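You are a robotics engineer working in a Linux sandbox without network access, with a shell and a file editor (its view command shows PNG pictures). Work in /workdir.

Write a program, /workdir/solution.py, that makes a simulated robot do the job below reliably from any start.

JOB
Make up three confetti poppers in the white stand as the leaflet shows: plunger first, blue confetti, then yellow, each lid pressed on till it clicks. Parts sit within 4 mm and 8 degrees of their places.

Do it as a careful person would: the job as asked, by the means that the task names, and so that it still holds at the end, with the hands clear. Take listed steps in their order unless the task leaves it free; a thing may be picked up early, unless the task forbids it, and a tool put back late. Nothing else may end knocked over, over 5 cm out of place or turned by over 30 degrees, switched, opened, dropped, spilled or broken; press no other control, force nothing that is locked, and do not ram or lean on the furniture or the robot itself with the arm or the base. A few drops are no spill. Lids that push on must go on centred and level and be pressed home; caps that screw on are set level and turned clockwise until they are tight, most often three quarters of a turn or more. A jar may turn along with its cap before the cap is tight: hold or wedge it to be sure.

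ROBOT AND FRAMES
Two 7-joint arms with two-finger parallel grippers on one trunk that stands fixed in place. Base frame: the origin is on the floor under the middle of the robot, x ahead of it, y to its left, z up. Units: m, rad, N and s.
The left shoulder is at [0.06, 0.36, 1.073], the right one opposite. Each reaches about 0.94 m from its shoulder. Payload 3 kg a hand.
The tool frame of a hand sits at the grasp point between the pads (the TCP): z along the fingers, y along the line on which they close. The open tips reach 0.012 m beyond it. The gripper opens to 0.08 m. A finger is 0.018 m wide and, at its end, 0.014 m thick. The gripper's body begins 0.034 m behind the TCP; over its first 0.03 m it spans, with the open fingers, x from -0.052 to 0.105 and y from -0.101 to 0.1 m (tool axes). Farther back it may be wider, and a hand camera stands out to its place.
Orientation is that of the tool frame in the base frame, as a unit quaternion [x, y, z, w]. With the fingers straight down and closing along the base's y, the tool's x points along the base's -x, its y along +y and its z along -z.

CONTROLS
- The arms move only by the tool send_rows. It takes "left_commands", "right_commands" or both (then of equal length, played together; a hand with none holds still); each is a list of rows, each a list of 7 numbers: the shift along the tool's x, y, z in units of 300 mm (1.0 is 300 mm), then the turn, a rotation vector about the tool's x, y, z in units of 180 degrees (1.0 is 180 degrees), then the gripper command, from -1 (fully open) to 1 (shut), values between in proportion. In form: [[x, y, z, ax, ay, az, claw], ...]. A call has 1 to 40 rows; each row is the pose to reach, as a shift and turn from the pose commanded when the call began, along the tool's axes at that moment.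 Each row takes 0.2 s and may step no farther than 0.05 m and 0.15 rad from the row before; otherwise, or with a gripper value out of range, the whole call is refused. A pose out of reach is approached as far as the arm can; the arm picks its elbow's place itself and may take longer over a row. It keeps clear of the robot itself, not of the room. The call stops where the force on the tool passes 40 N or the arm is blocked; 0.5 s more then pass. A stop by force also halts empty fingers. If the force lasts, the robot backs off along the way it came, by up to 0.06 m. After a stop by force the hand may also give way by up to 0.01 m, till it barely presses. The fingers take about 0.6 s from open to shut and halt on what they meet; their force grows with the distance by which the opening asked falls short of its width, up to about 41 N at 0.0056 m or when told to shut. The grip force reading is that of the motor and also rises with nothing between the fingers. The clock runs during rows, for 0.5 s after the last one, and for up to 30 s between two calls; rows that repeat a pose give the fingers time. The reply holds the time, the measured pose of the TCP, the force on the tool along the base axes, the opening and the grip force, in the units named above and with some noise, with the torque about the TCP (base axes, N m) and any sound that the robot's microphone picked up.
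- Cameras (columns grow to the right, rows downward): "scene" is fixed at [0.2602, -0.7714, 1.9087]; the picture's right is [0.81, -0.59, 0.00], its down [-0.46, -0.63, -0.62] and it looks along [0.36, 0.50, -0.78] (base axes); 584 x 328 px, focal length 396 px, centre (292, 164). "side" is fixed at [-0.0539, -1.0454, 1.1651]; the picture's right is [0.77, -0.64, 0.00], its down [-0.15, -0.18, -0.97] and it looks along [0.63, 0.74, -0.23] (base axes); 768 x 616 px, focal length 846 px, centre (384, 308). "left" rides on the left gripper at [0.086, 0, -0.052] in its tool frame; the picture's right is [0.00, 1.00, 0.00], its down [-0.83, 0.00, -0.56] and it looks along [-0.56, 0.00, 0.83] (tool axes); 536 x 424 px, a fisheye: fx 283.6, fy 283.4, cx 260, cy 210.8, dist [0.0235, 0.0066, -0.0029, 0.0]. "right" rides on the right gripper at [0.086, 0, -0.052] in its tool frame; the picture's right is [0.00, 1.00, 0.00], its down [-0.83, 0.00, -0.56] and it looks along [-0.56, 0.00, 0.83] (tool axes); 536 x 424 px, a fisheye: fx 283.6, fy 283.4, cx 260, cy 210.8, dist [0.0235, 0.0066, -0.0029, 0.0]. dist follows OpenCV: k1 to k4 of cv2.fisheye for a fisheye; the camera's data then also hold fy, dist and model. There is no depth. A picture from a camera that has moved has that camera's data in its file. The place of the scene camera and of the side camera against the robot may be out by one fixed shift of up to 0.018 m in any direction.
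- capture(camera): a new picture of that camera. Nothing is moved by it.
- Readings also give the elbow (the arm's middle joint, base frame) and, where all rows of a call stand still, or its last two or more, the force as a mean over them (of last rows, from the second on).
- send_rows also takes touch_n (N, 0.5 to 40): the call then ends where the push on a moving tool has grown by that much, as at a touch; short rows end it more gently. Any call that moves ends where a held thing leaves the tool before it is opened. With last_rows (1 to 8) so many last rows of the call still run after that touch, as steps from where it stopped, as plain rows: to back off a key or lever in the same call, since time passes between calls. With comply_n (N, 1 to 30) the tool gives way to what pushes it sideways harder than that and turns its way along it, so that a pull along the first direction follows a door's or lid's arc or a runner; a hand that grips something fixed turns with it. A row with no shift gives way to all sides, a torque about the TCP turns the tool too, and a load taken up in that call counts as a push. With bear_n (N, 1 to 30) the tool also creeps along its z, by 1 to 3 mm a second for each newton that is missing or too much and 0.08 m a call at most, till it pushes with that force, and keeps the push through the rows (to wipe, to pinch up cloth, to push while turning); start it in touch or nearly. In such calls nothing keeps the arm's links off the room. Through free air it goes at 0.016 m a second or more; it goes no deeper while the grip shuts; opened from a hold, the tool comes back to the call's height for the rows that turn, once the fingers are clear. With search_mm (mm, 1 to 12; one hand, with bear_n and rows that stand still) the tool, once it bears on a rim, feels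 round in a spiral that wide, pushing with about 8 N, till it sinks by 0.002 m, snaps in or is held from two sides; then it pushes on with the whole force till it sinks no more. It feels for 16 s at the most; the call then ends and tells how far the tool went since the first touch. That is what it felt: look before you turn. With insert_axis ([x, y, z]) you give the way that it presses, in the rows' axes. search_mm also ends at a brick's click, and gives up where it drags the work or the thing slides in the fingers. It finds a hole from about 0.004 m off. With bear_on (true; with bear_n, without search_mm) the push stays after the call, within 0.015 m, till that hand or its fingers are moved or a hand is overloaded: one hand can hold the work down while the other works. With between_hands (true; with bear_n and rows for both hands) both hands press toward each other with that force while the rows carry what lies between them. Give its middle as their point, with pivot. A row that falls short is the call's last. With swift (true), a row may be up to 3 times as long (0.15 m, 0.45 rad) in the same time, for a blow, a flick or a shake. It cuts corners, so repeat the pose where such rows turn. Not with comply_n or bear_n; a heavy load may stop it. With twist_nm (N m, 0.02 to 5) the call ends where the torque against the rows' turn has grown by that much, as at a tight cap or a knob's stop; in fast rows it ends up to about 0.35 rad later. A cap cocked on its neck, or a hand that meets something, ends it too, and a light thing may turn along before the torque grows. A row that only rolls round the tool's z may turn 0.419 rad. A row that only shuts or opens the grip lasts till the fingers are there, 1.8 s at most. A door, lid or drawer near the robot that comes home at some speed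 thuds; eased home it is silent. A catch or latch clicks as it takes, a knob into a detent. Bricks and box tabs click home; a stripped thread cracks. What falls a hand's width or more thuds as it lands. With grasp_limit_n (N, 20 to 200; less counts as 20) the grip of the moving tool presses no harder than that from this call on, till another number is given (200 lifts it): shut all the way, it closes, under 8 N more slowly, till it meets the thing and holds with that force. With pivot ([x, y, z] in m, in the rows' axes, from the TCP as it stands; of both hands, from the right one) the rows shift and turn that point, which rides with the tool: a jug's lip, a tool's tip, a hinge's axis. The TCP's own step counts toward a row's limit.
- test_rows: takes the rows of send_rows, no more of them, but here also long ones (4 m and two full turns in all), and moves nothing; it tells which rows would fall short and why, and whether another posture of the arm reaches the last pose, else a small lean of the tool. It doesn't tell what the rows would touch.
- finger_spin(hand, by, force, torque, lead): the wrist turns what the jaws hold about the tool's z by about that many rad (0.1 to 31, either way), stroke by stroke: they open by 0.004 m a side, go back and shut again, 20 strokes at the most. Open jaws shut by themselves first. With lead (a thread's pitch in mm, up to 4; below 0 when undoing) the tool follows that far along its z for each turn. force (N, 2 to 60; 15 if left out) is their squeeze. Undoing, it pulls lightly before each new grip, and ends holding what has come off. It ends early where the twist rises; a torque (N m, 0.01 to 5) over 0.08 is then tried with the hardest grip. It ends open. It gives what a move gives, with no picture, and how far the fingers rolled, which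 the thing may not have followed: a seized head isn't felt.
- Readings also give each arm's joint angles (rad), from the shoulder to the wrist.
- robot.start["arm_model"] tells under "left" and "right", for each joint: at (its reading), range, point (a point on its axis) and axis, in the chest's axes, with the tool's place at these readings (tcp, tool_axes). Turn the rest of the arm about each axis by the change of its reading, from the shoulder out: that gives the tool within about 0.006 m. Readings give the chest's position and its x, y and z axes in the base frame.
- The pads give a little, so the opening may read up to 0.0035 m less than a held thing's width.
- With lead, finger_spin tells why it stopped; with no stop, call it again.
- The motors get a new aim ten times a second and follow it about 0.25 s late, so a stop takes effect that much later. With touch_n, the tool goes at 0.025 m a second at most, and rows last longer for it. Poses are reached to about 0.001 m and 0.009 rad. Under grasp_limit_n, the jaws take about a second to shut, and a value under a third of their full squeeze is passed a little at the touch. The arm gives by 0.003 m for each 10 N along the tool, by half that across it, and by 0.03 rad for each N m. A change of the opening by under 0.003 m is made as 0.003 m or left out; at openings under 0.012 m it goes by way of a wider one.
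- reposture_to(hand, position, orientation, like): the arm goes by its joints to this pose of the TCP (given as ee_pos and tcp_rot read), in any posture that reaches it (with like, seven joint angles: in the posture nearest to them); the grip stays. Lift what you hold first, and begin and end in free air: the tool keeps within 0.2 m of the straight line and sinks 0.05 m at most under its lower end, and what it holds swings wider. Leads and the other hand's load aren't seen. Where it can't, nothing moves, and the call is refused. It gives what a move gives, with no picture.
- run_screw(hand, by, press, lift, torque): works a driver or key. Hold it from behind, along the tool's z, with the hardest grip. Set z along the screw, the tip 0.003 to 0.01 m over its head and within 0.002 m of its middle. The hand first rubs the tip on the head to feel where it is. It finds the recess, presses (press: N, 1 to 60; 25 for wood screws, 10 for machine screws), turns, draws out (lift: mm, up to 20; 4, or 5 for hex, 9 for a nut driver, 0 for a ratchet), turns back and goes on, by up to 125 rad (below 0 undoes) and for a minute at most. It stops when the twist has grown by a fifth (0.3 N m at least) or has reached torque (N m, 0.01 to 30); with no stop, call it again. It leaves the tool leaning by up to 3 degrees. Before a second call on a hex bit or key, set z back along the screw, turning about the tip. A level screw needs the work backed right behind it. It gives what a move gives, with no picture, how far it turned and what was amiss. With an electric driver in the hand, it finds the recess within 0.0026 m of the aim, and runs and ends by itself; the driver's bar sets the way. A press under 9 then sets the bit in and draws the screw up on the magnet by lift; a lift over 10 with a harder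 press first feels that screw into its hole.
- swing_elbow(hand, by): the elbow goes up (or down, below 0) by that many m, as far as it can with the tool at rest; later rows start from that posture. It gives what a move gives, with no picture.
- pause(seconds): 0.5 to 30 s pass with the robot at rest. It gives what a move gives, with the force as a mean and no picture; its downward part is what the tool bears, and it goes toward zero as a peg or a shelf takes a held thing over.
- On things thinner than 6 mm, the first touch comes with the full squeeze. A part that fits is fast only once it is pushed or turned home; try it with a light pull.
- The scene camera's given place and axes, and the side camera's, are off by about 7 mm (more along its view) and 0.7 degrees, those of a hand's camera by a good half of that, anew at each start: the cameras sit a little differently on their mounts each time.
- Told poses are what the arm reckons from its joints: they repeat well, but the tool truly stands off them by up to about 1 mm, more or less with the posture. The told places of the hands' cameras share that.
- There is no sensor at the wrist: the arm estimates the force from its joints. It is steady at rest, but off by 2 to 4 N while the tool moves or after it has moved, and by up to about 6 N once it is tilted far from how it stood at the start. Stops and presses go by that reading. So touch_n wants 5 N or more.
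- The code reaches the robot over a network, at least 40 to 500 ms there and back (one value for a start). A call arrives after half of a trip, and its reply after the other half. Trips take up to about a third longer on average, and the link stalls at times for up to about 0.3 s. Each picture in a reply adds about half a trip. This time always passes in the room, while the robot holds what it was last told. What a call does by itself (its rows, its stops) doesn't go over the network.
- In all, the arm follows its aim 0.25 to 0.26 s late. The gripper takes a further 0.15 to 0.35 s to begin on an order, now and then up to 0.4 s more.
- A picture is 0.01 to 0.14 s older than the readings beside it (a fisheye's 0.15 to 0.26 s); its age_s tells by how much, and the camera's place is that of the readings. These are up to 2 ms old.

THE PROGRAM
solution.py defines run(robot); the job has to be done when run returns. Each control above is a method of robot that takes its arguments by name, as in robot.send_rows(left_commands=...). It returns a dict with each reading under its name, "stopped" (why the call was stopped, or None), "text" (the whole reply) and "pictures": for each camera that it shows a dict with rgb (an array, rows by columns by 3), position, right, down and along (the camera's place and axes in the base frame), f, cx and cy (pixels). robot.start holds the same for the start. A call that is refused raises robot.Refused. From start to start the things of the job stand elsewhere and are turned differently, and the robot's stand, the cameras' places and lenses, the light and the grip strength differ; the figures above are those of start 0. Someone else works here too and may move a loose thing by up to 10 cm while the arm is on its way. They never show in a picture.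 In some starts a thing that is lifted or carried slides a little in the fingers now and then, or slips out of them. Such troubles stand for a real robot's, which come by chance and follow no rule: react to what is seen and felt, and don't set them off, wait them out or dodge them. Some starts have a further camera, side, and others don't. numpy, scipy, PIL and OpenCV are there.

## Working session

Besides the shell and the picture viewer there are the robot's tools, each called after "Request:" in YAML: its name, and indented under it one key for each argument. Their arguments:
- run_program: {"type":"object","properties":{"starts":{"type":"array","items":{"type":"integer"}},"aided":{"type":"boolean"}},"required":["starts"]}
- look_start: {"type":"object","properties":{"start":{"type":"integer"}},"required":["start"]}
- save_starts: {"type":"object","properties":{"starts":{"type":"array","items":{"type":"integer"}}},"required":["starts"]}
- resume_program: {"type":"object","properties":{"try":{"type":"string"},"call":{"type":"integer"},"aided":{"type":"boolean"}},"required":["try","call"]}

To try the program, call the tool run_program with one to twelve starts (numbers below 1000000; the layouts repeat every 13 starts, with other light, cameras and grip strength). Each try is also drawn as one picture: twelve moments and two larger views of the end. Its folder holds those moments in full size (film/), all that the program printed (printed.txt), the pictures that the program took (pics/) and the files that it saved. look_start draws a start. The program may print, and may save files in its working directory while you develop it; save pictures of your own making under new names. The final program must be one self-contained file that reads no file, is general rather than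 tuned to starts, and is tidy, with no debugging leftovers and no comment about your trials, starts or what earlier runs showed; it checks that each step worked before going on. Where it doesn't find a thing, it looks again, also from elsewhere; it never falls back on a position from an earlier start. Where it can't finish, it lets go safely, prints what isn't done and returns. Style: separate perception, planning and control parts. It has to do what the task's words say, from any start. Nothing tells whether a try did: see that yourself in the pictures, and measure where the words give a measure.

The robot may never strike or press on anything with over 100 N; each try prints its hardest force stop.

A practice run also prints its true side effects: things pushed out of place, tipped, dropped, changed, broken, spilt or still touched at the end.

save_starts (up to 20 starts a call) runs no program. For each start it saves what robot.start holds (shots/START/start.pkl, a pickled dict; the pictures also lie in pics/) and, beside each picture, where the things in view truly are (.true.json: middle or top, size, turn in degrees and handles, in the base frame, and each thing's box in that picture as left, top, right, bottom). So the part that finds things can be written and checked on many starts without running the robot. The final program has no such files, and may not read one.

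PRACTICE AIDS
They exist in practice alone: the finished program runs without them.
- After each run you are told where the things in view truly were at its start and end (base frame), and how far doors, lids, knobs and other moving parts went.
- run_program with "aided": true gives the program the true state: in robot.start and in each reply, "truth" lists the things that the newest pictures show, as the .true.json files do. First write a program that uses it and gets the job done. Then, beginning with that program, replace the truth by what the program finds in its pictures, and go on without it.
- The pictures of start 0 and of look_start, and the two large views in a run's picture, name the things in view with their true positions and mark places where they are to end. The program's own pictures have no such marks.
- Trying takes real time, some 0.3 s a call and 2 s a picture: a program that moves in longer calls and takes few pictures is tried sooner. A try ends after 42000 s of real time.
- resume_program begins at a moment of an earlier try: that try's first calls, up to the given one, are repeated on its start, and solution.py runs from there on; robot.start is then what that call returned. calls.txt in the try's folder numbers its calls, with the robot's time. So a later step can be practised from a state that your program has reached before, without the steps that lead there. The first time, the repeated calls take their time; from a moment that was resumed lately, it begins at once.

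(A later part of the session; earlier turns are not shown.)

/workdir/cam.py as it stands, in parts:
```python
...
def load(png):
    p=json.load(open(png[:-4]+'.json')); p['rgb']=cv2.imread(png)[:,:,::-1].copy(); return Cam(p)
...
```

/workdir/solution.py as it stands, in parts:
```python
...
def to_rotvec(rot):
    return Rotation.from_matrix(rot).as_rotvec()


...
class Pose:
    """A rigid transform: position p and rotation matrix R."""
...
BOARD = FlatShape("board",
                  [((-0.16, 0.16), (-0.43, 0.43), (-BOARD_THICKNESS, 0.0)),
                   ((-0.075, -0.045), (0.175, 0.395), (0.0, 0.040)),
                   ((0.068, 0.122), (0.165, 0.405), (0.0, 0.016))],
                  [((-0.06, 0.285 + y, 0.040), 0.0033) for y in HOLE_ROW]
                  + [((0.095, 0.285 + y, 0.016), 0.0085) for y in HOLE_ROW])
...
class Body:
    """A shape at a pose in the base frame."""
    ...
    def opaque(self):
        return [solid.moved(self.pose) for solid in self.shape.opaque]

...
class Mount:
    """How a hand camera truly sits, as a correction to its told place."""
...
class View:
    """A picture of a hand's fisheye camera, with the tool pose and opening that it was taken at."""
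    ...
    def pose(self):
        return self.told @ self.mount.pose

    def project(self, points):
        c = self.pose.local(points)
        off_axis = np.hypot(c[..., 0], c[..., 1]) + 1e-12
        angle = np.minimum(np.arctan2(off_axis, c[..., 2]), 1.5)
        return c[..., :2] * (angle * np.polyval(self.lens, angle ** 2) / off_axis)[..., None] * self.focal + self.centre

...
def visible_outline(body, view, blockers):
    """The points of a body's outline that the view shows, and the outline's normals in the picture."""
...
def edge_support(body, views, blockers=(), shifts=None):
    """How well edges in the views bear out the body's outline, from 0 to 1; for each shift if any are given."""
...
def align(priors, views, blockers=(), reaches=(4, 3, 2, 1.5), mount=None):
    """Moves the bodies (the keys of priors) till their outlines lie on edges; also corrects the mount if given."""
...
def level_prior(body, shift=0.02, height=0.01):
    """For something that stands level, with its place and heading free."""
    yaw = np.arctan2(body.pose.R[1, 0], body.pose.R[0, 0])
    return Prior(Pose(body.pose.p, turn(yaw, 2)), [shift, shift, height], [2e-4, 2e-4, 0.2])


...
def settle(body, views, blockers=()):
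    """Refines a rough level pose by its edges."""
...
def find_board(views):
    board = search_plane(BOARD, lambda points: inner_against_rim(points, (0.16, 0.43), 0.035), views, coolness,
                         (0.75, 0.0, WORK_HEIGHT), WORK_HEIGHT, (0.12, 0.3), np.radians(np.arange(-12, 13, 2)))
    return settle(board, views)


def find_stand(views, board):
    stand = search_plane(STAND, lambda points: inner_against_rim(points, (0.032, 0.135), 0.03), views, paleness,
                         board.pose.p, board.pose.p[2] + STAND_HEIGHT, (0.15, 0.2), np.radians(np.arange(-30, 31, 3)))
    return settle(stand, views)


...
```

```bash
cd /workdir; mkdir -p data; for s in $(seq 0 12); do cp runs/00[56]_start$s/survey.pkl data/survey$s.pkl; done; cat runs/00[56]_*/printed.txt
cat > off.py <<'E'
from solution import *
import pickle,time,sys,json,glob
np.set_printoptions(precision=4,suppress=True,linewidth=200)
def mkview(p,m): return View(p,m,Pose(*p['tool']),p['opening'])
def survey(s):
    d=pickle.load(open(f'data/survey{s}.pkl','rb'));out={}
    for n in d:
        m=Mount();out[n]=[mkview(p,m) for p in d[n]]
    return out
def truth(s):
    th={}
    for f in glob.glob(f'shots/{s}/pics/*.true.json'):
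        for t in json.load(open(f))['things']: th[(t['name'],tuple(t['centre']))]=t
    return list(th.values())
def overlay(v,bodies,blockers=(),k=1,crop=None):
    im=cv2.resize(v.rgb[:,:,::-1].astype(np.uint8),None,fx=k,fy=k,interpolation=cv2.INTER_CUBIC)
    for b in bodies:
        for u in v.project(visible_outline(b,v,blockers)[0]):
            u=(u+0.5)*k-0.5;cv2.circle(im,(int(u[0]*16),int(u[1]*16)),12,(0,0,255),-1,cv2.LINE_AA,4)
    if crop is not None:
        c=v.project(crop[0])*k;im=cv2.getRectSubPix(im,(crop[1],crop[1]),(float(round(c[0])),float(round(c[1]))))
    return im
def sheet(ims,cols,f='v/a.png'):
    ims=list(ims)
    while len(ims)%cols: ims.append(np.zeros_like(ims[0]))
    cv2.imwrite(f,np.vstack([np.hstack(ims[k:k+cols]) for k in range(0,len(ims),cols)]))
E
cat > t_cal.py <<'E'
from off import *
for s in range(13):
    V=survey(s);t=time.time();b=find_board([V['left'][0],V['right'][0]]);o=''
    for n,vs in V.items():
        bb=settle(Body(BOARD,b.pose),vs);st=find_stand(vs,bb)
        align({bb:level_prior(bb),st:level_prior(st)},vs,(),(8,8,6,5,4,3,2,2,1.5),vs[0].mount)
        o+=f' | {bb.pose.p} {st.pose.p} {to_rotvec(st.pose.R)[2]:.3f} {edge_support(bb,vs,st.opaque()):.2f} {edge_support(st,vs):.2f}'
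    print(s,o,round(time.time()-t,1))
E
python3 t_cal.py
```

```text
0  | [ 0.7486 -0.0305  0.7487] [ 0.7989 -0.0307  0.7488] -0.001 0.84 0.87 | [ 0.7492 -0.0304  0.7458] [ 0.7989 -0.0313  0.7468] -0.000 0.70 0.83 1.4
1  | [0.7492 0.0198 0.7493] [0.7995 0.0197 0.7496] -0.000 0.87 0.87 | [0.7497 0.0046 0.7445] [0.7991 0.0208 0.7459] 0.000 0.65 0.81 1.3
2  | [0.7501 0.0195 0.7482] [0.7998 0.0195 0.7482] -0.001 0.86 0.86 | [0.7517 0.02   0.7449] [0.8013 0.0195 0.7458] -0.000 0.68 0.83 1.3
3  | [0.7511 0.0204 0.7488] [0.8006 0.0204 0.7491] 0.001 0.90 0.88 | [0.75   0.0206 0.7455] [0.7995 0.0205 0.7464] 0.001 0.77 0.81 1.5
4  | [0.7504 0.0204 0.7487] [0.8    0.0204 0.7491] -0.001 0.88 0.86 | [0.7498 0.0226 0.7458] [0.7993 0.0222 0.7471] 0.002 0.81 0.82 1.6
5  | [0.75   0.0202 0.748 ] [0.7996 0.0203 0.7485] -0.000 0.84 0.86 | [0.7509 0.0228 0.7457] [0.8002 0.0221 0.7469] -0.001 0.72 0.82 1.4
6  | [0.7494 0.0696 0.7485] [0.7998 0.0695 0.7486] -0.001 0.84 0.84 | [0.7505 0.0683 0.7439] [0.8004 0.0679 0.7448] -0.004 0.72 0.78 1.4
7  | [0.7512 0.0684 0.749 ] [0.8006 0.0681 0.7497] -0.001 0.81 0.85 | [0.7494 0.0533 0.7459] [0.799  0.0698 0.747 ] 0.001 0.65 0.80 1.4
8  | [0.7497 0.119  0.748 ] [0.7998 0.1189 0.7482] -0.000 0.86 0.84 | [0.7502 0.1188 0.7452] [0.7999 0.118  0.746 ] -0.001 0.76 0.80 1.4
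9  | [0.7507 0.1208 0.7483] [0.8005 0.1205 0.748 ] 0.000 0.88 0.87 | [0.7566 0.1141 0.7622] [0.7932 0.1072 0.7542] 0.013 0.57 0.60 1.4
10  | [0.7505 0.0196 0.7482] [0.7999 0.0195 0.7486] -0.000 0.89 0.90 | [0.7498 0.0215 0.7463] [0.7992 0.021  0.7471] -0.001 0.79 0.86 1.4
11  | [0.75   0.0202 0.7488] [0.8001 0.0203 0.7491] -0.000 0.85 0.84 | [0.7524 0.0209 0.7471] [0.802  0.0206 0.748 ] -0.001 0.73 0.77 1.5
12  | [ 0.7496 -0.03    0.7483] [ 0.7997 -0.0303  0.7481] -0.001 0.87 0.89 | [ 0.7501 -0.0309  0.7439] [ 0.7995 -0.0313  0.7457] -0.000 0.78 0.83 1.6
```

```bash
cd /workdir && ls -la . src ex data v | head -150
```

```text
.:
total 132
drwxr-xr-x 11 agent agent  4096 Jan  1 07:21 .
drwxr-xr-x 22 root  root   4096 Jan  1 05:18 ..
drwxr-xr-x  2 agent agent  4096 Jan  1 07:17 __pycache__
-rwxr-xr-x  1 agent agent   304 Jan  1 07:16 build.sh
-rw-r--r--  1 agent agent  1606 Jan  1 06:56 cam.py
drwxr-xr-x  2 agent agent  4096 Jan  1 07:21 data
-rw-r--r--  1 agent agent  4502 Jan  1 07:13 dims0.py
-rw-r--r--  1 agent agent  3334 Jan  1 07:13 dims1.py
drwxr-xr-x  2 agent agent  4096 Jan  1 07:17 ex
-rw-r--r--  1 agent agent   950 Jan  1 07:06 kin0.py
-rw-r--r--  1 agent agent   542 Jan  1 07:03 mont.py
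-rw-r--r--  1 agent agent  1213 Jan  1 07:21 off.py
drwxr-xr-x  2 agent agent  4096 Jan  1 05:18 pics
drwxr-xr-x 18 agent agent  4096 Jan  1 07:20 runs
drwxr-xr-x 15 agent agent  4096 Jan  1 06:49 shots
-rw-r--r--  1 agent agent 35908 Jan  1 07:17 solution.py
drwxr-xr-x  2 agent agent  4096 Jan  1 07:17 src
drwxr-xr-x  3 agent agent  4096 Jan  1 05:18 start0
-rw-r--r--  1 agent agent   573 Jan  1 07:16 t_board.py
-rw-r--r--  1 agent agent   473 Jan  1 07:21 t_cal.py
-rw-r--r--  1 agent agent   473 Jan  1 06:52 tabl.py
drwxr-xr-x  2 agent agent  4096 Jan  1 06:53 v
-rw-r--r--  1 agent agent   447 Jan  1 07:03 vcam.py

data:
total 112640
drwxr-xr-x  2 agent agent    4096 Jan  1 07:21 .
drwxr-xr-x 11 agent agent    4096 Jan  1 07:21 ..
-rw-r--r--  1 agent agent 8871328 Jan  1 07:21 survey0.pkl
-rw-r--r--  1 agent agent 8871328 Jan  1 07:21 survey1.pkl
-rw-r--r--  1 agent agent 8871328 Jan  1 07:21 survey10.pkl
-rw-r--r--  1 agent agent 8871328 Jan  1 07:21 survey11.pkl
-rw-r--r--  1 agent agent 8871328 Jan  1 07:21 survey12.pkl
-rw-r--r--  1 agent agent 8871328 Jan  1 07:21 survey2.pkl
-rw-r--r--  1 agent agent 8871328 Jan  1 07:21 survey3.pkl
-rw-r--r--  1 agent agent 8871328 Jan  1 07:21 survey4.pkl
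-rw-r--r--  1 agent agent 8871328 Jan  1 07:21 survey5.pkl
-rw-r--r--  1 agent agent 8871328 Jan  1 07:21 survey6.pkl
-rw-r--r--  1 agent agent 8871328 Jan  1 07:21 survey7.pkl
-rw-r--r--  1 agent agent 8871328 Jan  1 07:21 survey8.pkl
-rw-r--r--  1 agent agent 8871328 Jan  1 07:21 survey9.pkl

ex:
total 28
drwxr-xr-x  2 agent agent 4096 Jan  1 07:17 .
drwxr-xr-x 11 agent agent 4096 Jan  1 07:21 ..
-rw-r--r--  1 agent agent 1558 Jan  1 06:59 e1.py
-rw-r--r--  1 agent agent 2151 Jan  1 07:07 e2.py
-rw-r--r--  1 agent agent 2114 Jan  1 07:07 kin.py
-rw-r--r--  1 agent agent 2133 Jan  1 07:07 lib.py
-rw-r--r--  1 agent agent 1273 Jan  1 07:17 survey.py

src:
total 56
drwxr-xr-x  2 agent agent 4096 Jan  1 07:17 .
drwxr-xr-x 11 agent agent 4096 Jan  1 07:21 ..
-rw-r--r--  1 agent agent  467 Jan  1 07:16 00_head.py
-rw-r--r--  1 agent agent 5355 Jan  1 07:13 10_geometry.py
-rw-r--r--  1 agent agent 7493 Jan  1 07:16 20_models.py
-rw-r--r--  1 agent agent 8870 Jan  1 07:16 30_vision.py
-rw-r--r--  1 agent agent 3290 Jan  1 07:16 32_fixtures.py
-rw-r--r--  1 agent agent 5594 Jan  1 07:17 50_motion.py
-rw-r--r--  1 agent agent 3553 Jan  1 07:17 60_control.py

v:
total 10784
drwxr-xr-x  2 agent agent    4096 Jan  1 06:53 .
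drwxr-xr-x 11 agent agent    4096 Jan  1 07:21 ..
-rw-r--r--  1 agent agent 1921853 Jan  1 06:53 L0.png
-rw-r--r--  1 agent agent 1779803 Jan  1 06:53 L1.png
-rw-r--r--  1 agent agent 2014845 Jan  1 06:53 R0.png
-rw-r--r--  1 agent agent 2069316 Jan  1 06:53 R1.png
-rw-r--r--  1 agent agent 2279238 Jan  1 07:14 a.png
-rw-r--r--  1 agent agent  955020 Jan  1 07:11 b.png
```

```bash
cd /workdir && cat src/00_head.py src/10_geometry.py src/20_models.py
```

```text
"""Makes up three confetti poppers in the white stand: tubes, plungers, blue, yellow, lids.

The file has these parts: geometry, models of the kit and the robot, perception, planning, control, the job.
Everything is located with the hand cameras, by fitting the known shapes to the edges in their pictures.
"""
import itertools

import cv2
import numpy as np
from scipy import ndimage
from scipy.linalg import block_diag
from scipy.spatial.transform import Rotation

# ---------------------------------------------------------------- geometry

UP = np.array([0.0, 0.0, 1.0])


def unit(v):
    v = np.asarray(v, float)
    return v / (np.linalg.norm(v, axis=-1, keepdims=True) + 1e-12)


def turn(angle, axis):
    """Rotation matrices about the coordinate axis 0, 1 or 2."""
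    angle = np.asarray(angle, float)
    i, j = (axis + 1) % 3, (axis + 2) % 3
    rot = np.zeros(angle.shape + (3, 3))
    rot[..., axis, axis] = 1.0
    rot[..., i, i] = rot[..., j, j] = np.cos(angle)
    rot[..., j, i] = np.sin(angle)
    rot[..., i, j] = -rot[..., j, i]
    return rot


def from_rotvec(vector):
    return cv2.Rodrigues(np.asarray(vector, float))[0]


def to_rotvec(rot):
    return Rotation.from_matrix(rot).as_rotvec()


def angle_between(a, b):
    return float(np.arccos(np.clip(unit(a) @ unit(b), -1.0, 1.0)))


def heading(azimuth):
    return np.array([np.cos(azimuth), np.sin(azimuth), 0.0])


def frame_along(axis):
    """A rotation whose z is the axis and whose x is level."""
    z = unit(axis)
    x = np.array([-z[1], z[0], 0.0]) if abs(z[2]) < 0.9999 else np.array([z[2], 0.0, -z[0]])
    x = unit(x)
    return np.array([x, np.cross(z, x), z]).T


class Pose:
    """A rigid transform: position p and rotation matrix R."""

    def __init__(self, p=(0.0, 0.0, 0.0), R=None):
        self.p = np.array(p, float)
        self.R = np.eye(3) if R is None else np.array(R, float)

    def __matmul__(self, other):
        return Pose(self.apply(other.p), self.R @ other.R)

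    @property
    def axis(self):
        return self.R[:, 2]

    def apply(self, points):
        return np.asarray(points, float) @ self.R.T + self.p

    def local(self, points):
        return (np.asarray(points, float) - self.p) @ self.R

    def inverse(self):
        return Pose(-self.p @ self.R, self.R.T)

    def shifted(self, by):
        return Pose(self.p + by, self.R)

    def nudged(self, step):
        """Moved by a shift and a rotation vector, both in its own axes."""
        return self @ Pose(step[:3], from_rotvec(step[3:]))


class Solid:
    """A box, or with round=True a cylinder about its z, given by its half sizes."""

    def __init__(self, pose, half, round=False):
        self.pose, self.half, self.round = pose, np.array(half, float), round
        self.radius = float(np.linalg.norm(self.half[1:] if round else self.half))

    def moved(self, pose):
        return Solid(pose @ self.pose, self.half, self.round)

    def distance(self, points):
        """Signed distance of the points from the surface."""
        q = self.pose.local(points)
        if self.round:
            q = np.stack([np.hypot(q[..., 0], q[..., 1]), q[..., 2]], -1)
        d = np.abs(q) - (self.half[1:] if self.round else self.half)
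        return np.linalg.norm(np.maximum(d, 0.0), axis=-1) + np.minimum(d.max(-1), 0.0)

    def hides(self, eye, points, inset=0.0003):
        """Whether the solid, less an inset, lies between the eye and each point."""
        origin = self.pose.local(eye)
        ray = self.pose.local(points) - origin
        ray[np.abs(ray) < 1e-12] = 1e-12
        half = self.half - inset
        a, b = (-half - origin) / ray, (half - origin) / ray
        enter, leave = np.minimum(a, b).max(-1), np.maximum(a, b).min(-1)
        if self.round:
            flat = (ray[..., :2] ** 2).sum(-1)
            middle = -(ray[..., :2] @ origin[:2]) / flat
            square = middle ** 2 - (origin[:2] @ origin[:2] - half[0] ** 2) / flat
            span = np.sqrt(np.maximum(square, 0.0))
            enter, leave = np.maximum(enter, middle - span), np.minimum(leave, middle + span)
        return np.maximum(enter, 0.0) < np.minimum(leave, 1.0)


def box(x, y, z):
    """A box from its three ranges."""
    ranges = np.array([x, y, z], float)
    return Solid(Pose(ranges.mean(1)), np.abs(np.diff(ranges)[:, 0]) / 2)


def cylinder(radius, z):
    return Solid(Pose([0.0, 0.0, np.mean(z)]), [radius, radius, abs(z[1] - z[0]) / 2], round=True)


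def line_outline(start, end, count):
    """Points along a line, each with its tangent: an array of count x 2 x 3."""
    start, end = np.array(start, float), np.array(end, float)
    share = (np.arange(count)[:, None] + 1.0) / (count + 1)
    return np.stack([start + share * (end - start), np.tile(unit(end - start), (count, 1))], 1)


def circle_outline(centre, radius, count):
    angle = (np.arange(count) + 0.5) * 2 * np.pi / count
    out = np.stack([np.cos(angle), np.sin(angle), 0 * angle], 1)
    return np.stack([centre + radius * out, out[:, [1, 0, 2]] * [-1, 1, 0]], 1)


def flank_outline(eye, radius, z, count):
    """The two sides of a cylinder about the z axis, as the eye sees them."""
    away = np.hypot(eye[0], eye[1])
    if away < 1.05 * radius:
        return np.zeros((0, 2, 3))
    sides = np.arctan2(eye[1], eye[0]) + np.arccos(radius / away) * np.array([-1, 1])
    return np.concatenate([line_outline(radius * heading(a) + z[0] * UP, radius * heading(a) + z[1] * UP, count)
                           for a in sides])


def rectangle_outline(x, y, z, spacing):
    corners = np.array([[x[0], y[0], z], [x[1], y[0], z], [x[1], y[1], z], [x[0], y[1], z]])
    return np.concatenate([line_outline(a, b, max(4, int(np.linalg.norm(b - a) / spacing)))
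                           for a, b in zip(corners, np.roll(corners, -1, 0))])
# ---------------------------------------------------------------- models of the kit and the robot

class RoundShape:
    """A part that is round about its z, which points up once it is fitted. The origin is its middle."""

    def __init__(self, name, sections, clear=(), rings=()):
        self.name = name
        self.sections = list(sections) + list(clear)
        self.rings = [(r, z) for r, *ends in self.sections for z in ends] + list(rings)
        self.solids = [cylinder(r, ends) for r, *ends in self.sections]
        self.opaque = self.solids[:len(sections)]
        self.radius = max(section[0] for section in self.sections)
        self.top = max(section[2] for section in self.sections)

    def outline(self, eye):
        pieces = [circle_outline(z * UP, r, int(10 + 1300 * r)) for r, z in self.rings]
        pieces += [flank_outline(eye, r, (a, b), int(2 + 250 * (b - a))) for r, a, b in self.sections]
        return np.concatenate(pieces)


class FlatShape:
    """A fixture of blocks whose top faces and drilled holes give its outline."""

    def __init__(self, name, blocks, holes, hidden=()):
        self.name = name
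        self.solids = self.opaque = [box(*block) for block in list(blocks) + list(hidden)]
        self.edges = np.concatenate([rectangle_outline(x, y, z[1], 0.01) for x, y, z in blocks]
                                    + [circle_outline(centre, r, int(8 + 1900 * r)) for centre, r in holes])

    def outline(self, eye):
        return self.edges


HOLE_ROW = (-0.085, 0.0, 0.085)
BOARD_THICKNESS = 0.009
STAND_HEIGHT = 0.082
NOZZLE_FOOT, TUBE_FOOT, TUBE_FLOOR = -0.0415, -0.0285, -0.0255
TUBE_BORE, DISC_THICKNESS = 0.021, 0.008

BOARD = FlatShape("board",
                  [((-0.16, 0.16), (-0.43, 0.43), (-BOARD_THICKNESS, 0.0)),
                   ((-0.075, -0.045), (0.175, 0.395), (0.0, 0.040)),
                   ((0.068, 0.122), (0.165, 0.405), (0.0, 0.016))],
                  [((-0.06, 0.285 + y, 0.040), 0.0033) for y in HOLE_ROW]
                  + [((0.095, 0.285 + y, 0.016), 0.0085) for y in HOLE_ROW])
STAND = FlatShape("stand",
                  [((-0.032, 0.032), (-0.135, 0.135), (0.070, STAND_HEIGHT)),
                   ((-0.05, 0.05), (-0.135, 0.135), (0.0, 0.012))],
                  [((0.0, y, STAND_HEIGHT), 0.0085) for y in HOLE_ROW],
                  [((-0.032, 0.032), (side * 0.123, side * 0.135), (0.0, 0.075)) for side in (-1, 1)])
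TUBE = RoundShape("tube", [(0.008, NOZZLE_FOOT, TUBE_FLOOR)], clear=[(0.0235, TUBE_FOOT, 0.0415)],
                  rings=[(TUBE_BORE, 0.0415), (0.0035, TUBE_FLOOR), (0.0035, NOZZLE_FOOT)])
PLUNGER = RoundShape("plunger", [(0.02, 0.04 - DISC_THICKNESS, 0.04), (0.003, -0.04, 0.04 - DISC_THICKNESS)])
BLUE = RoundShape("blue confetti", [(0.019, -0.013, 0.013)])
YELLOW = RoundShape("yellow confetti", [(0.019, -0.013, 0.013)])
LID = RoundShape("lid", [(0.027, -0.006, 0.006)])

BENCH = box((-0.20, 0.50), (-0.45, 0.75), (-0.06, -BOARD_THICKNESS))
KEEP_OUT = [box((-0.005, 0.15), (-0.42, 0.04), (0.0, 0.32)).moved(Pose([0.195, 0.0, -0.009], turn(0.52, 1))),  # leaflet
            box((0.14, 0.60), (-1.30, -0.465), (-0.75, 1.10)),  # shelves
            box((-0.75, -0.22), (0.70, 1.30), (-0.75, 0.33))]  # chair


class Body:
    """A shape at a pose in the base frame."""

    def __init__(self, shape, pose):
        self.shape, self.pose = shape, pose

    def solids(self):
        return [solid.moved(self.pose) for solid in self.shape.solids]

    def opaque(self):
        return [solid.moved(self.pose) for solid in self.shape.opaque]

    def at(self, height):
        """The point of its axis at that height over its origin."""
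        return self.pose.p + height * self.pose.axis


PAD_CENTRE, PAD_HALF = 0.003, 0.009
HAND_BODY = [box((-0.022, 0.022), (-0.102, 0.102), (-0.050, -0.034)),
             box((-0.030, 0.030), (-0.102, 0.102), (-0.110, -0.050)),
             box((-0.052, -0.028), (-0.017, 0.017), (-0.083, -0.044))]
HAND_FITTINGS = [box((0.075, 0.116), (-0.018, 0.018), (-0.085, -0.044)),  # camera
                 box((0.030, 0.080), (-0.008, 0.008), (-0.100, -0.068)),  # its stalk
                 box((-0.030, 0.030), (-0.090, 0.090), (-0.155, -0.110))]  # cable and grip


def finger_solids(opening):
    """The fingers in the tool frame, from the tips to the roots."""
    steps = [(PAD_HALF, (0.0, 0.0145), (-0.006, 0.012)), (0.010, (0.007, 0.021), (-0.017, -0.006)),
             (0.0105, (0.010, 0.026), (-0.034, -0.017))]
    return [box((-x, x), side * (opening / 2 + np.array(y)), z) for x, y, z in steps for side in (-1, 1)]


SIDES = {"left": 1, "right": -1}
JOINT_RANGE = np.array([[-2.862, 2.862], [-1.727, 1.727], [-2.862, 2.862], [0.5, 3.036],
                        [-2.862, 2.862], [-0.575, 3.124], [-3.647, 2.076]])
UPPER_ARM, FOREARM = np.array([0.0825, 0.0, 0.316]), np.array([-0.0825, 0.0, 0.384])
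WRIST_TO_TOOL = np.array([-0.088, 0.0, 0.207])


class ArmModel:
    """Kinematics of one arm. The left one is the mirror image of the right."""

    def __init__(self, name, start):
        self.side = SIDES[name]
        self.shoulder = np.array(start["chest position"]) + start["arm_model"][name]["point"][0]

    def forward(self, q):
        """Tool position, tool rotation, elbow and wrist for joint angles (... x 7)."""
        q, m = np.asarray(q, float), -self.side
        rot = turn(m * q[..., 0], 2) @ turn(q[..., 1], 1) @ turn(m * q[..., 2], 2)
        elbow = self.shoulder + rot @ UPPER_ARM
        rot = rot @ turn(q[..., 3], 1)
        wrist = elbow + rot @ FOREARM
        rot = rot @ turn(m * q[..., 4], 2) @ turn(q[..., 5], 1)
        return wrist + rot @ WRIST_TO_TOOL, rot @ turn(m * q[..., 6], 2), elbow, wrist

    def tool(self, q):
        return Pose(*self.forward(q)[:2])

    def postures(self, pose, step=0.02):
        """All postures that reach the pose, found in closed form for each angle of the last joint."""
        m = -self.side
        q7 = np.arange(*JOINT_RANGE[6], step)
        flange = pose.R @ turn(-m * q7, 2)
        span = pose.p - flange @ WRIST_TO_TOOL - self.shoulder
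        upper, fore = np.linalg.norm(UPPER_ARM), np.linalg.norm(FOREARM)
        bend = ((span ** 2).sum(1) - upper ** 2 - fore ** 2) / (2 * upper * fore)
        q4 = np.arccos(np.clip(bend, -1, 1)) + angle_between(UPPER_ARM, FOREARM)
        in_forearm = turn(-q4, 1) @ UPPER_ARM + FOREARM
        in_flange = np.einsum("nji,nj->ni", flange, span)
        ratio = in_forearm[:, 2] / np.hypot(in_flange[:, 0], in_flange[:, 2])
        keep = (np.abs(bend) < 1) & (np.abs(ratio) < 1)
        q7, q4, flange, in_forearm, in_flange, ratio = (a[keep] for a in (q7, q4, flange, in_forearm, in_flange, ratio))
        found = []
        for branch in (1, -1):
            q6 = np.arctan2(-in_flange[:, 0], in_flange[:, 2]) + branch * np.arccos(ratio)
            across = np.einsum("nij,nj->ni", turn(q6, 1), in_flange) * np.sign(in_forearm[:, :1])
            q5 = -np.arctan2(across[:, 1], across[:, 0])
            rot = flange @ turn(-q6, 1) @ turn(-q5, 2) @ turn(-q4, 1)
            for s in (1, -1):
                q1, q3 = np.arctan2(s * rot[:, 1, 2], s * rot[:, 0, 2]), np.arctan2(s * rot[:, 2, 1], -s * rot[:, 2, 0])
                q2 = s * np.arccos(np.clip(rot[:, 2, 2], -1, 1))
                found.append(np.stack([m * q1, q2, m * q3, q4, m * q5, (q6 + 2) % (2 * np.pi) - 2, q7], 1))
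        q = np.concatenate(found)
        return q[((q > JOINT_RANGE[:, 0]) & (q < JOINT_RANGE[:, 1])).all(1)]
```

```bash
cd /workdir && cat src/30_vision.py src/32_fixtures.py
```

```text
# ---------------------------------------------------------------- perception: pictures and edge fitting

class Mount:
    """How a hand camera truly sits, as a correction to its told place."""

    def __init__(self):
        self.pose = Pose()


def sample(image, uv):
    """Image values at subpixel positions (... x 2)."""
    flat = np.asarray(uv, np.float32).reshape(-1, 2)
    width = 1024
    padded = np.resize(flat, (-(-max(len(flat), 1) // width), width, 2))
    values = cv2.remap(image, padded, None, cv2.INTER_LINEAR, borderMode=cv2.BORDER_REPLICATE)
    return values.reshape((-1,) + image.shape[2:])[:len(flat)].reshape(uv.shape[:-1] + image.shape[2:])


class View:
    """A picture of a hand's fisheye camera, with the tool pose and opening that it was taken at."""

    def __init__(self, picture, mount, tool, opening):
        axes = np.array([picture["right"], picture["down"], picture["along"]], float).T
        self.told = Pose(picture["position"], Rotation.from_matrix(axes).as_matrix())
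        self.mount, self.tool, self.opening = mount, tool, opening
        self.focal = np.array([picture["f"], picture["fy"]])
        self.centre = np.array([picture["cx"], picture["cy"]])
        self.lens = np.append(np.array(picture["dist"], float)[::-1], 1.0)
        self.rgb = picture["rgb"].astype(np.float32)
        self.size = np.array(self.rgb.shape[1::-1])
        self.hand = [solid.moved(tool) for solid in finger_solids(opening) + HAND_BODY]
        self.cache = {}

    @property
    def pose(self):
        return self.told @ self.mount.pose

    def project(self, points):
        c = self.pose.local(points)
        off_axis = np.hypot(c[..., 0], c[..., 1]) + 1e-12
        angle = np.minimum(np.arctan2(off_axis, c[..., 2]), 1.5)
        return c[..., :2] * (angle * np.polyval(self.lens, angle ** 2) / off_axis)[..., None] * self.focal + self.centre

    def rays(self, uv):
        flat = (uv - self.centre) / self.focal
        bent = angle = np.linalg.norm(flat, axis=-1, keepdims=True) + 1e-12
        for _ in range(6):
            angle = bent / np.polyval(self.lens, angle ** 2)
        return np.concatenate([flat / bent * np.sin(angle), np.cos(angle)], -1) @ self.pose.R.T

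    def framed(self, uv):
        return ((uv > 5) & (uv < self.size - 6)).all(-1) & (np.linalg.norm(uv - self.centre, axis=-1) < 295)

    def sees(self, points, blockers=()):
        """Which points are in the picture and hidden by neither the hand nor the blockers."""
        seen = self.framed(self.project(points))
        eye = self.pose.p
        for solids, inset in ((self.hand, -0.001), (blockers, 0.0002)):
            for solid in solids:
                seen[seen] = ~solid.hides(eye, points[seen], inset)
        return seen

    def edge_field(self):
        """Per pixel a vector at twice the angle of the edge's normal, of length 1 at a clear edge."""
        if "edges" not in self.cache:
            log = np.log(cv2.GaussianBlur(self.rgb, (0, 0), 0.8) + 25.0)
            gx, gy = cv2.Sobel(log, -1, 1, 0, scale=0.125), cv2.Sobel(log, -1, 0, 1, scale=0.125)
            xx, yy, xy = (cv2.GaussianBlur(t.sum(2), (0, 0), 0.8) for t in (gx * gx, gy * gy, gx * gy))
            grain = 4.0 * np.percentile(xx + yy, 25) + 5e-5
            self.cache["edges"] = np.dstack([xx - yy, 2 * xy]) / (xx + yy + grain)[..., None]
        return self.cache["edges"]

    def nearest_edges(self, uv, normals, reach):
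        """For each point the offset along its normal to the likeliest edge, and a weight for that edge."""
        steps = np.arange(-np.ceil(reach) - 1.5, np.ceil(reach) + 1.6, 0.5)
        line = uv[:, None] + steps[:, None] * normals[:, None]
        along = (normals[:, ::-1] * [-1, 1])[:, None]
        profile = np.mean([sample(self.rgb, line + k * along) for k in (-1.3, 0.0, 1.3)], 0)
        slope = np.linalg.norm(profile[:, 4:] - profile[:, :-4], axis=2)
        before, here, after, steps = slope[:, :-2], slope[:, 1:-1], slope[:, 2:], steps[3:-3]
        contrast = here / (profile.mean((1, 2))[:, None] + 25.0)
        merit = np.sqrt(contrast) * ((here >= before) & (here >= after)) * np.exp(-(steps / reach) ** 2)
        best = np.arange(len(uv)), merit.argmax(1)
        curve = np.minimum(before[best] - 2 * here[best] + after[best], -1e-6)
        offset = steps[best[1]] + np.clip(0.25 * (before[best] - after[best]) / curve, -0.25, 0.25)
        return offset, np.clip(contrast[best] / 0.08 - 0.25, 0.0, 1.0) * (merit[best] > 0)


def visible_outline(body, view, blockers):
    """The points of a body's outline that the view shows, and the outline's normals in the picture."""
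    outline = body.shape.outline(body.pose.local(view.pose.p))
    points, tangents = body.pose.apply(outline[:, 0]), outline[:, 1] @ body.pose.R.T
    seen = view.sees(points, body.opaque() + list(blockers))
    points, tangents = points[seen], tangents[seen]
    along = unit(view.project(points + 1e-4 * tangents) - view.project(points))
    return points, along[:, ::-1] * [-1, 1]


def edge_support(body, views, blockers=(), shifts=None):
    """How well edges in the views bear out the body's outline, from 0 to 1; for each shift if any are given."""
    moves = np.zeros((1, 3)) if shifts is None else shifts
    total, count = np.zeros(len(moves)), 20
    for view in views:
        points, normals = visible_outline(body, view, blockers)
        doubled = np.stack([normals[:, 0] ** 2 - normals[:, 1] ** 2, 2 * normals[:, 0] * normals[:, 1]], 1)
        if len(points):
            total += (sample(view.edge_field(), view.project(points + moves[:, None])) * doubled).sum((1, 2))
            count += len(points)
    return float(total[0] / count) if shifts is None else total / count


class Prior:
    """Where something is expected, with the spreads of its shift and turn along the given axes."""

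    def __init__(self, pose, shift, twist, axes=np.eye(3)):
        self.pose = pose
        self.weight = np.zeros((6, 6))
        for k, spread in ((0, shift), (3, twist)):
            self.weight[k:k + 3, k:k + 3] = axes @ np.diag(np.ones(3) / np.square(spread)) @ axes.T

    def pull(self, pose):
        return np.append(self.pose.p - pose.p, to_rotvec(self.pose.R @ pose.R.T))


def align(priors, views, blockers=(), reaches=(4, 3, 2, 1.5), mount=None):
    """Moves the bodies (the keys of priors) till their outlines lie on edges; also corrects the mount if given."""
    bodies = list(priors)
    if mount is not None:
        priors = {**priors, mount: Prior(Pose(), 0.006, 0.01)}
    for reach in reaches:
        slopes, offsets, weights = [], [], []
        for (k, body), view in itertools.product(enumerate(bodies), views):
            others = [solid for other in bodies if other is not body for solid in other.opaque()]
            points, normals = visible_outline(body, view, others + list(blockers))
            if len(points) < 3:
                continue
            uv, camera = view.project(points), view.pose
            offset, weight = view.nearest_edges(uv, normals, reach)
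            gain = ((view.project(points + 1e-5 * np.eye(3)[:, None]) - uv) * normals).sum(2).T / 1e-5
            slope = np.zeros((len(points), 6 * len(priors)))
            slope[:, 6 * k:6 * k + 6] = np.hstack([gain, np.cross(points - body.pose.p, gain)])
            if mount is not None:
                slope[:, -6:] = -np.hstack([gain @ view.told.R, np.cross(points - camera.p, gain) @ view.told.R])
            slopes.append(slope)
            offsets.append(offset)
            weights.append(weight)
        if not slopes:
            return
        slope, offset, weight = np.concatenate(slopes), np.concatenate(offsets), np.concatenate(weights)
        stiffness = block_diag(*[prior.weight for prior in priors.values()])
        pull = stiffness @ np.concatenate([prior.pull(thing.pose) for thing, prior in priors.items()])
        step = np.zeros(slope.shape[1])
        for scale in (1.0, 0.6, 0.4, 0.3, 0.3):
            w = weight / (1 + ((offset - slope @ step) / (scale * reach)) ** 2)
            step = np.linalg.solve(slope.T @ (slope * w[:, None]) + stiffness, slope.T @ (w * offset) + pull)
        for thing, move in zip(priors, step.reshape(-1, 6)):
            thing.pose = Pose(thing.pose.p + move[:3], from_rotvec(move[3:]) @ thing.pose.R)


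def level_prior(body, shift=0.02, height=0.01):
    """For something that stands level, with its place and heading free."""
    yaw = np.arctan2(body.pose.R[1, 0], body.pose.R[0, 0])
    return Prior(Pose(body.pose.p, turn(yaw, 2)), [shift, shift, height], [2e-4, 2e-4, 0.2])


def shift_grid(reach, step, axes=np.eye(3)[:2]):
    """Shifts on a square grid along the axes."""
    ticks = np.arange(-round(reach / step), round(reach / step) + 1) * step
    return np.array(list(itertools.product(ticks, repeat=len(axes)))) @ np.asarray(axes)
# ---------------------------------------------------------------- perception: board and stand

WORK_HEIGHT = 0.75


def top_down(views, measure, x, y, height):
    """A per-pixel measure, averaged over the views, on a level grid; NaN where no view sees it."""
    grid = np.stack(np.meshgrid(x, y, [height], indexing="ij"), -1)[:, :, 0]
    total, count = np.zeros(grid.shape[:2]), np.zeros(grid.shape[:2])
    for view in views:
        seen = view.sees(grid.reshape(-1, 3)).reshape(count.shape)
        total += seen * sample(measure(view), view.project(grid))
        count += seen
    return np.where(count > 0, total / np.maximum(count, 1), np.nan)


def search_plane(shape, pattern, views, measure, centre, height, reach, yaws):
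    """The level pose about a centre at which the measure looks most like pattern(local points)."""
    cell = 0.005
    half = np.max([np.abs(solid.pose.p) + solid.half for solid in shape.solids], 0)[:2] + 0.06
    x, y = (centre[k] + np.arange(-half[k] - reach[k], half[k] + reach[k], cell) for k in (0, 1))
    field = top_down(views, measure, x, y, height)
    field = np.nan_to_num(field - np.nanmean(field)).astype(np.float32)
    local = np.stack(np.meshgrid(*(np.arange(-h, h, cell) for h in half), [0.0], indexing="ij"), -1)[:, :, 0]
    best = (-np.inf, None)
    for yaw in yaws:
        match = cv2.matchTemplate(field, pattern(local @ turn(yaw, 2)).astype(np.float32), cv2.TM_CCORR)
        i, j = np.unravel_index(match.argmax(), match.shape)
        if match[i, j] > best[0]:
            best = (match[i, j], Pose([x[i] + half[0], y[j] + half[1], centre[2]], turn(yaw, 2)))
    return Body(shape, best[1])


def coolness(view):
    """High on the blue-grey mat, low on wood."""
    smooth = cv2.GaussianBlur(view.rgb, (0, 0), 1.0) + 5.0
    return np.clip(np.log(smooth[..., 2] / smooth[..., 0]), -0.4, 0.15)


def paleness(view):
    """High on white things: the level of the darkest colour channel."""
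    return np.log(cv2.GaussianBlur(view.rgb, (0, 0), 0.7).min(2) + 10.0)


def inner_against_rim(points, half, rim):
    """+ within a rectangle, - in a band round it, summing to nothing."""
    outside = (np.abs(points[..., :2]) - half).max(-1)
    inner, band = (outside < 0) & (outside > -rim), (outside > 0) & (outside < rim)
    return inner / inner.sum() - band / band.sum()


def settle(body, views, blockers=()):
    """Refines a rough level pose by its edges."""
    for reach, step in ((0.018, 0.003), (0.003, 0.0015)):
        shifts = shift_grid(reach, step)
        body.pose = body.pose.shifted(shifts[edge_support(body, views, blockers, shifts).argmax()])
    align({body: level_prior(body)}, views, blockers, (8, 6, 4, 3, 2))
    return body


def find_board(views):
    board = search_plane(BOARD, lambda points: inner_against_rim(points, (0.16, 0.43), 0.035), views, coolness,
                         (0.75, 0.0, WORK_HEIGHT), WORK_HEIGHT, (0.12, 0.3), np.radians(np.arange(-12, 13, 2)))
    return settle(board, views)


def find_stand(views, board):
    stand = search_plane(STAND, lambda points: inner_against_rim(points, (0.032, 0.135), 0.03), views, paleness,
                         board.pose.p, board.pose.p[2] + STAND_HEIGHT, (0.15, 0.2), np.radians(np.arange(-30, 31, 3)))
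    return settle(stand, views)
```

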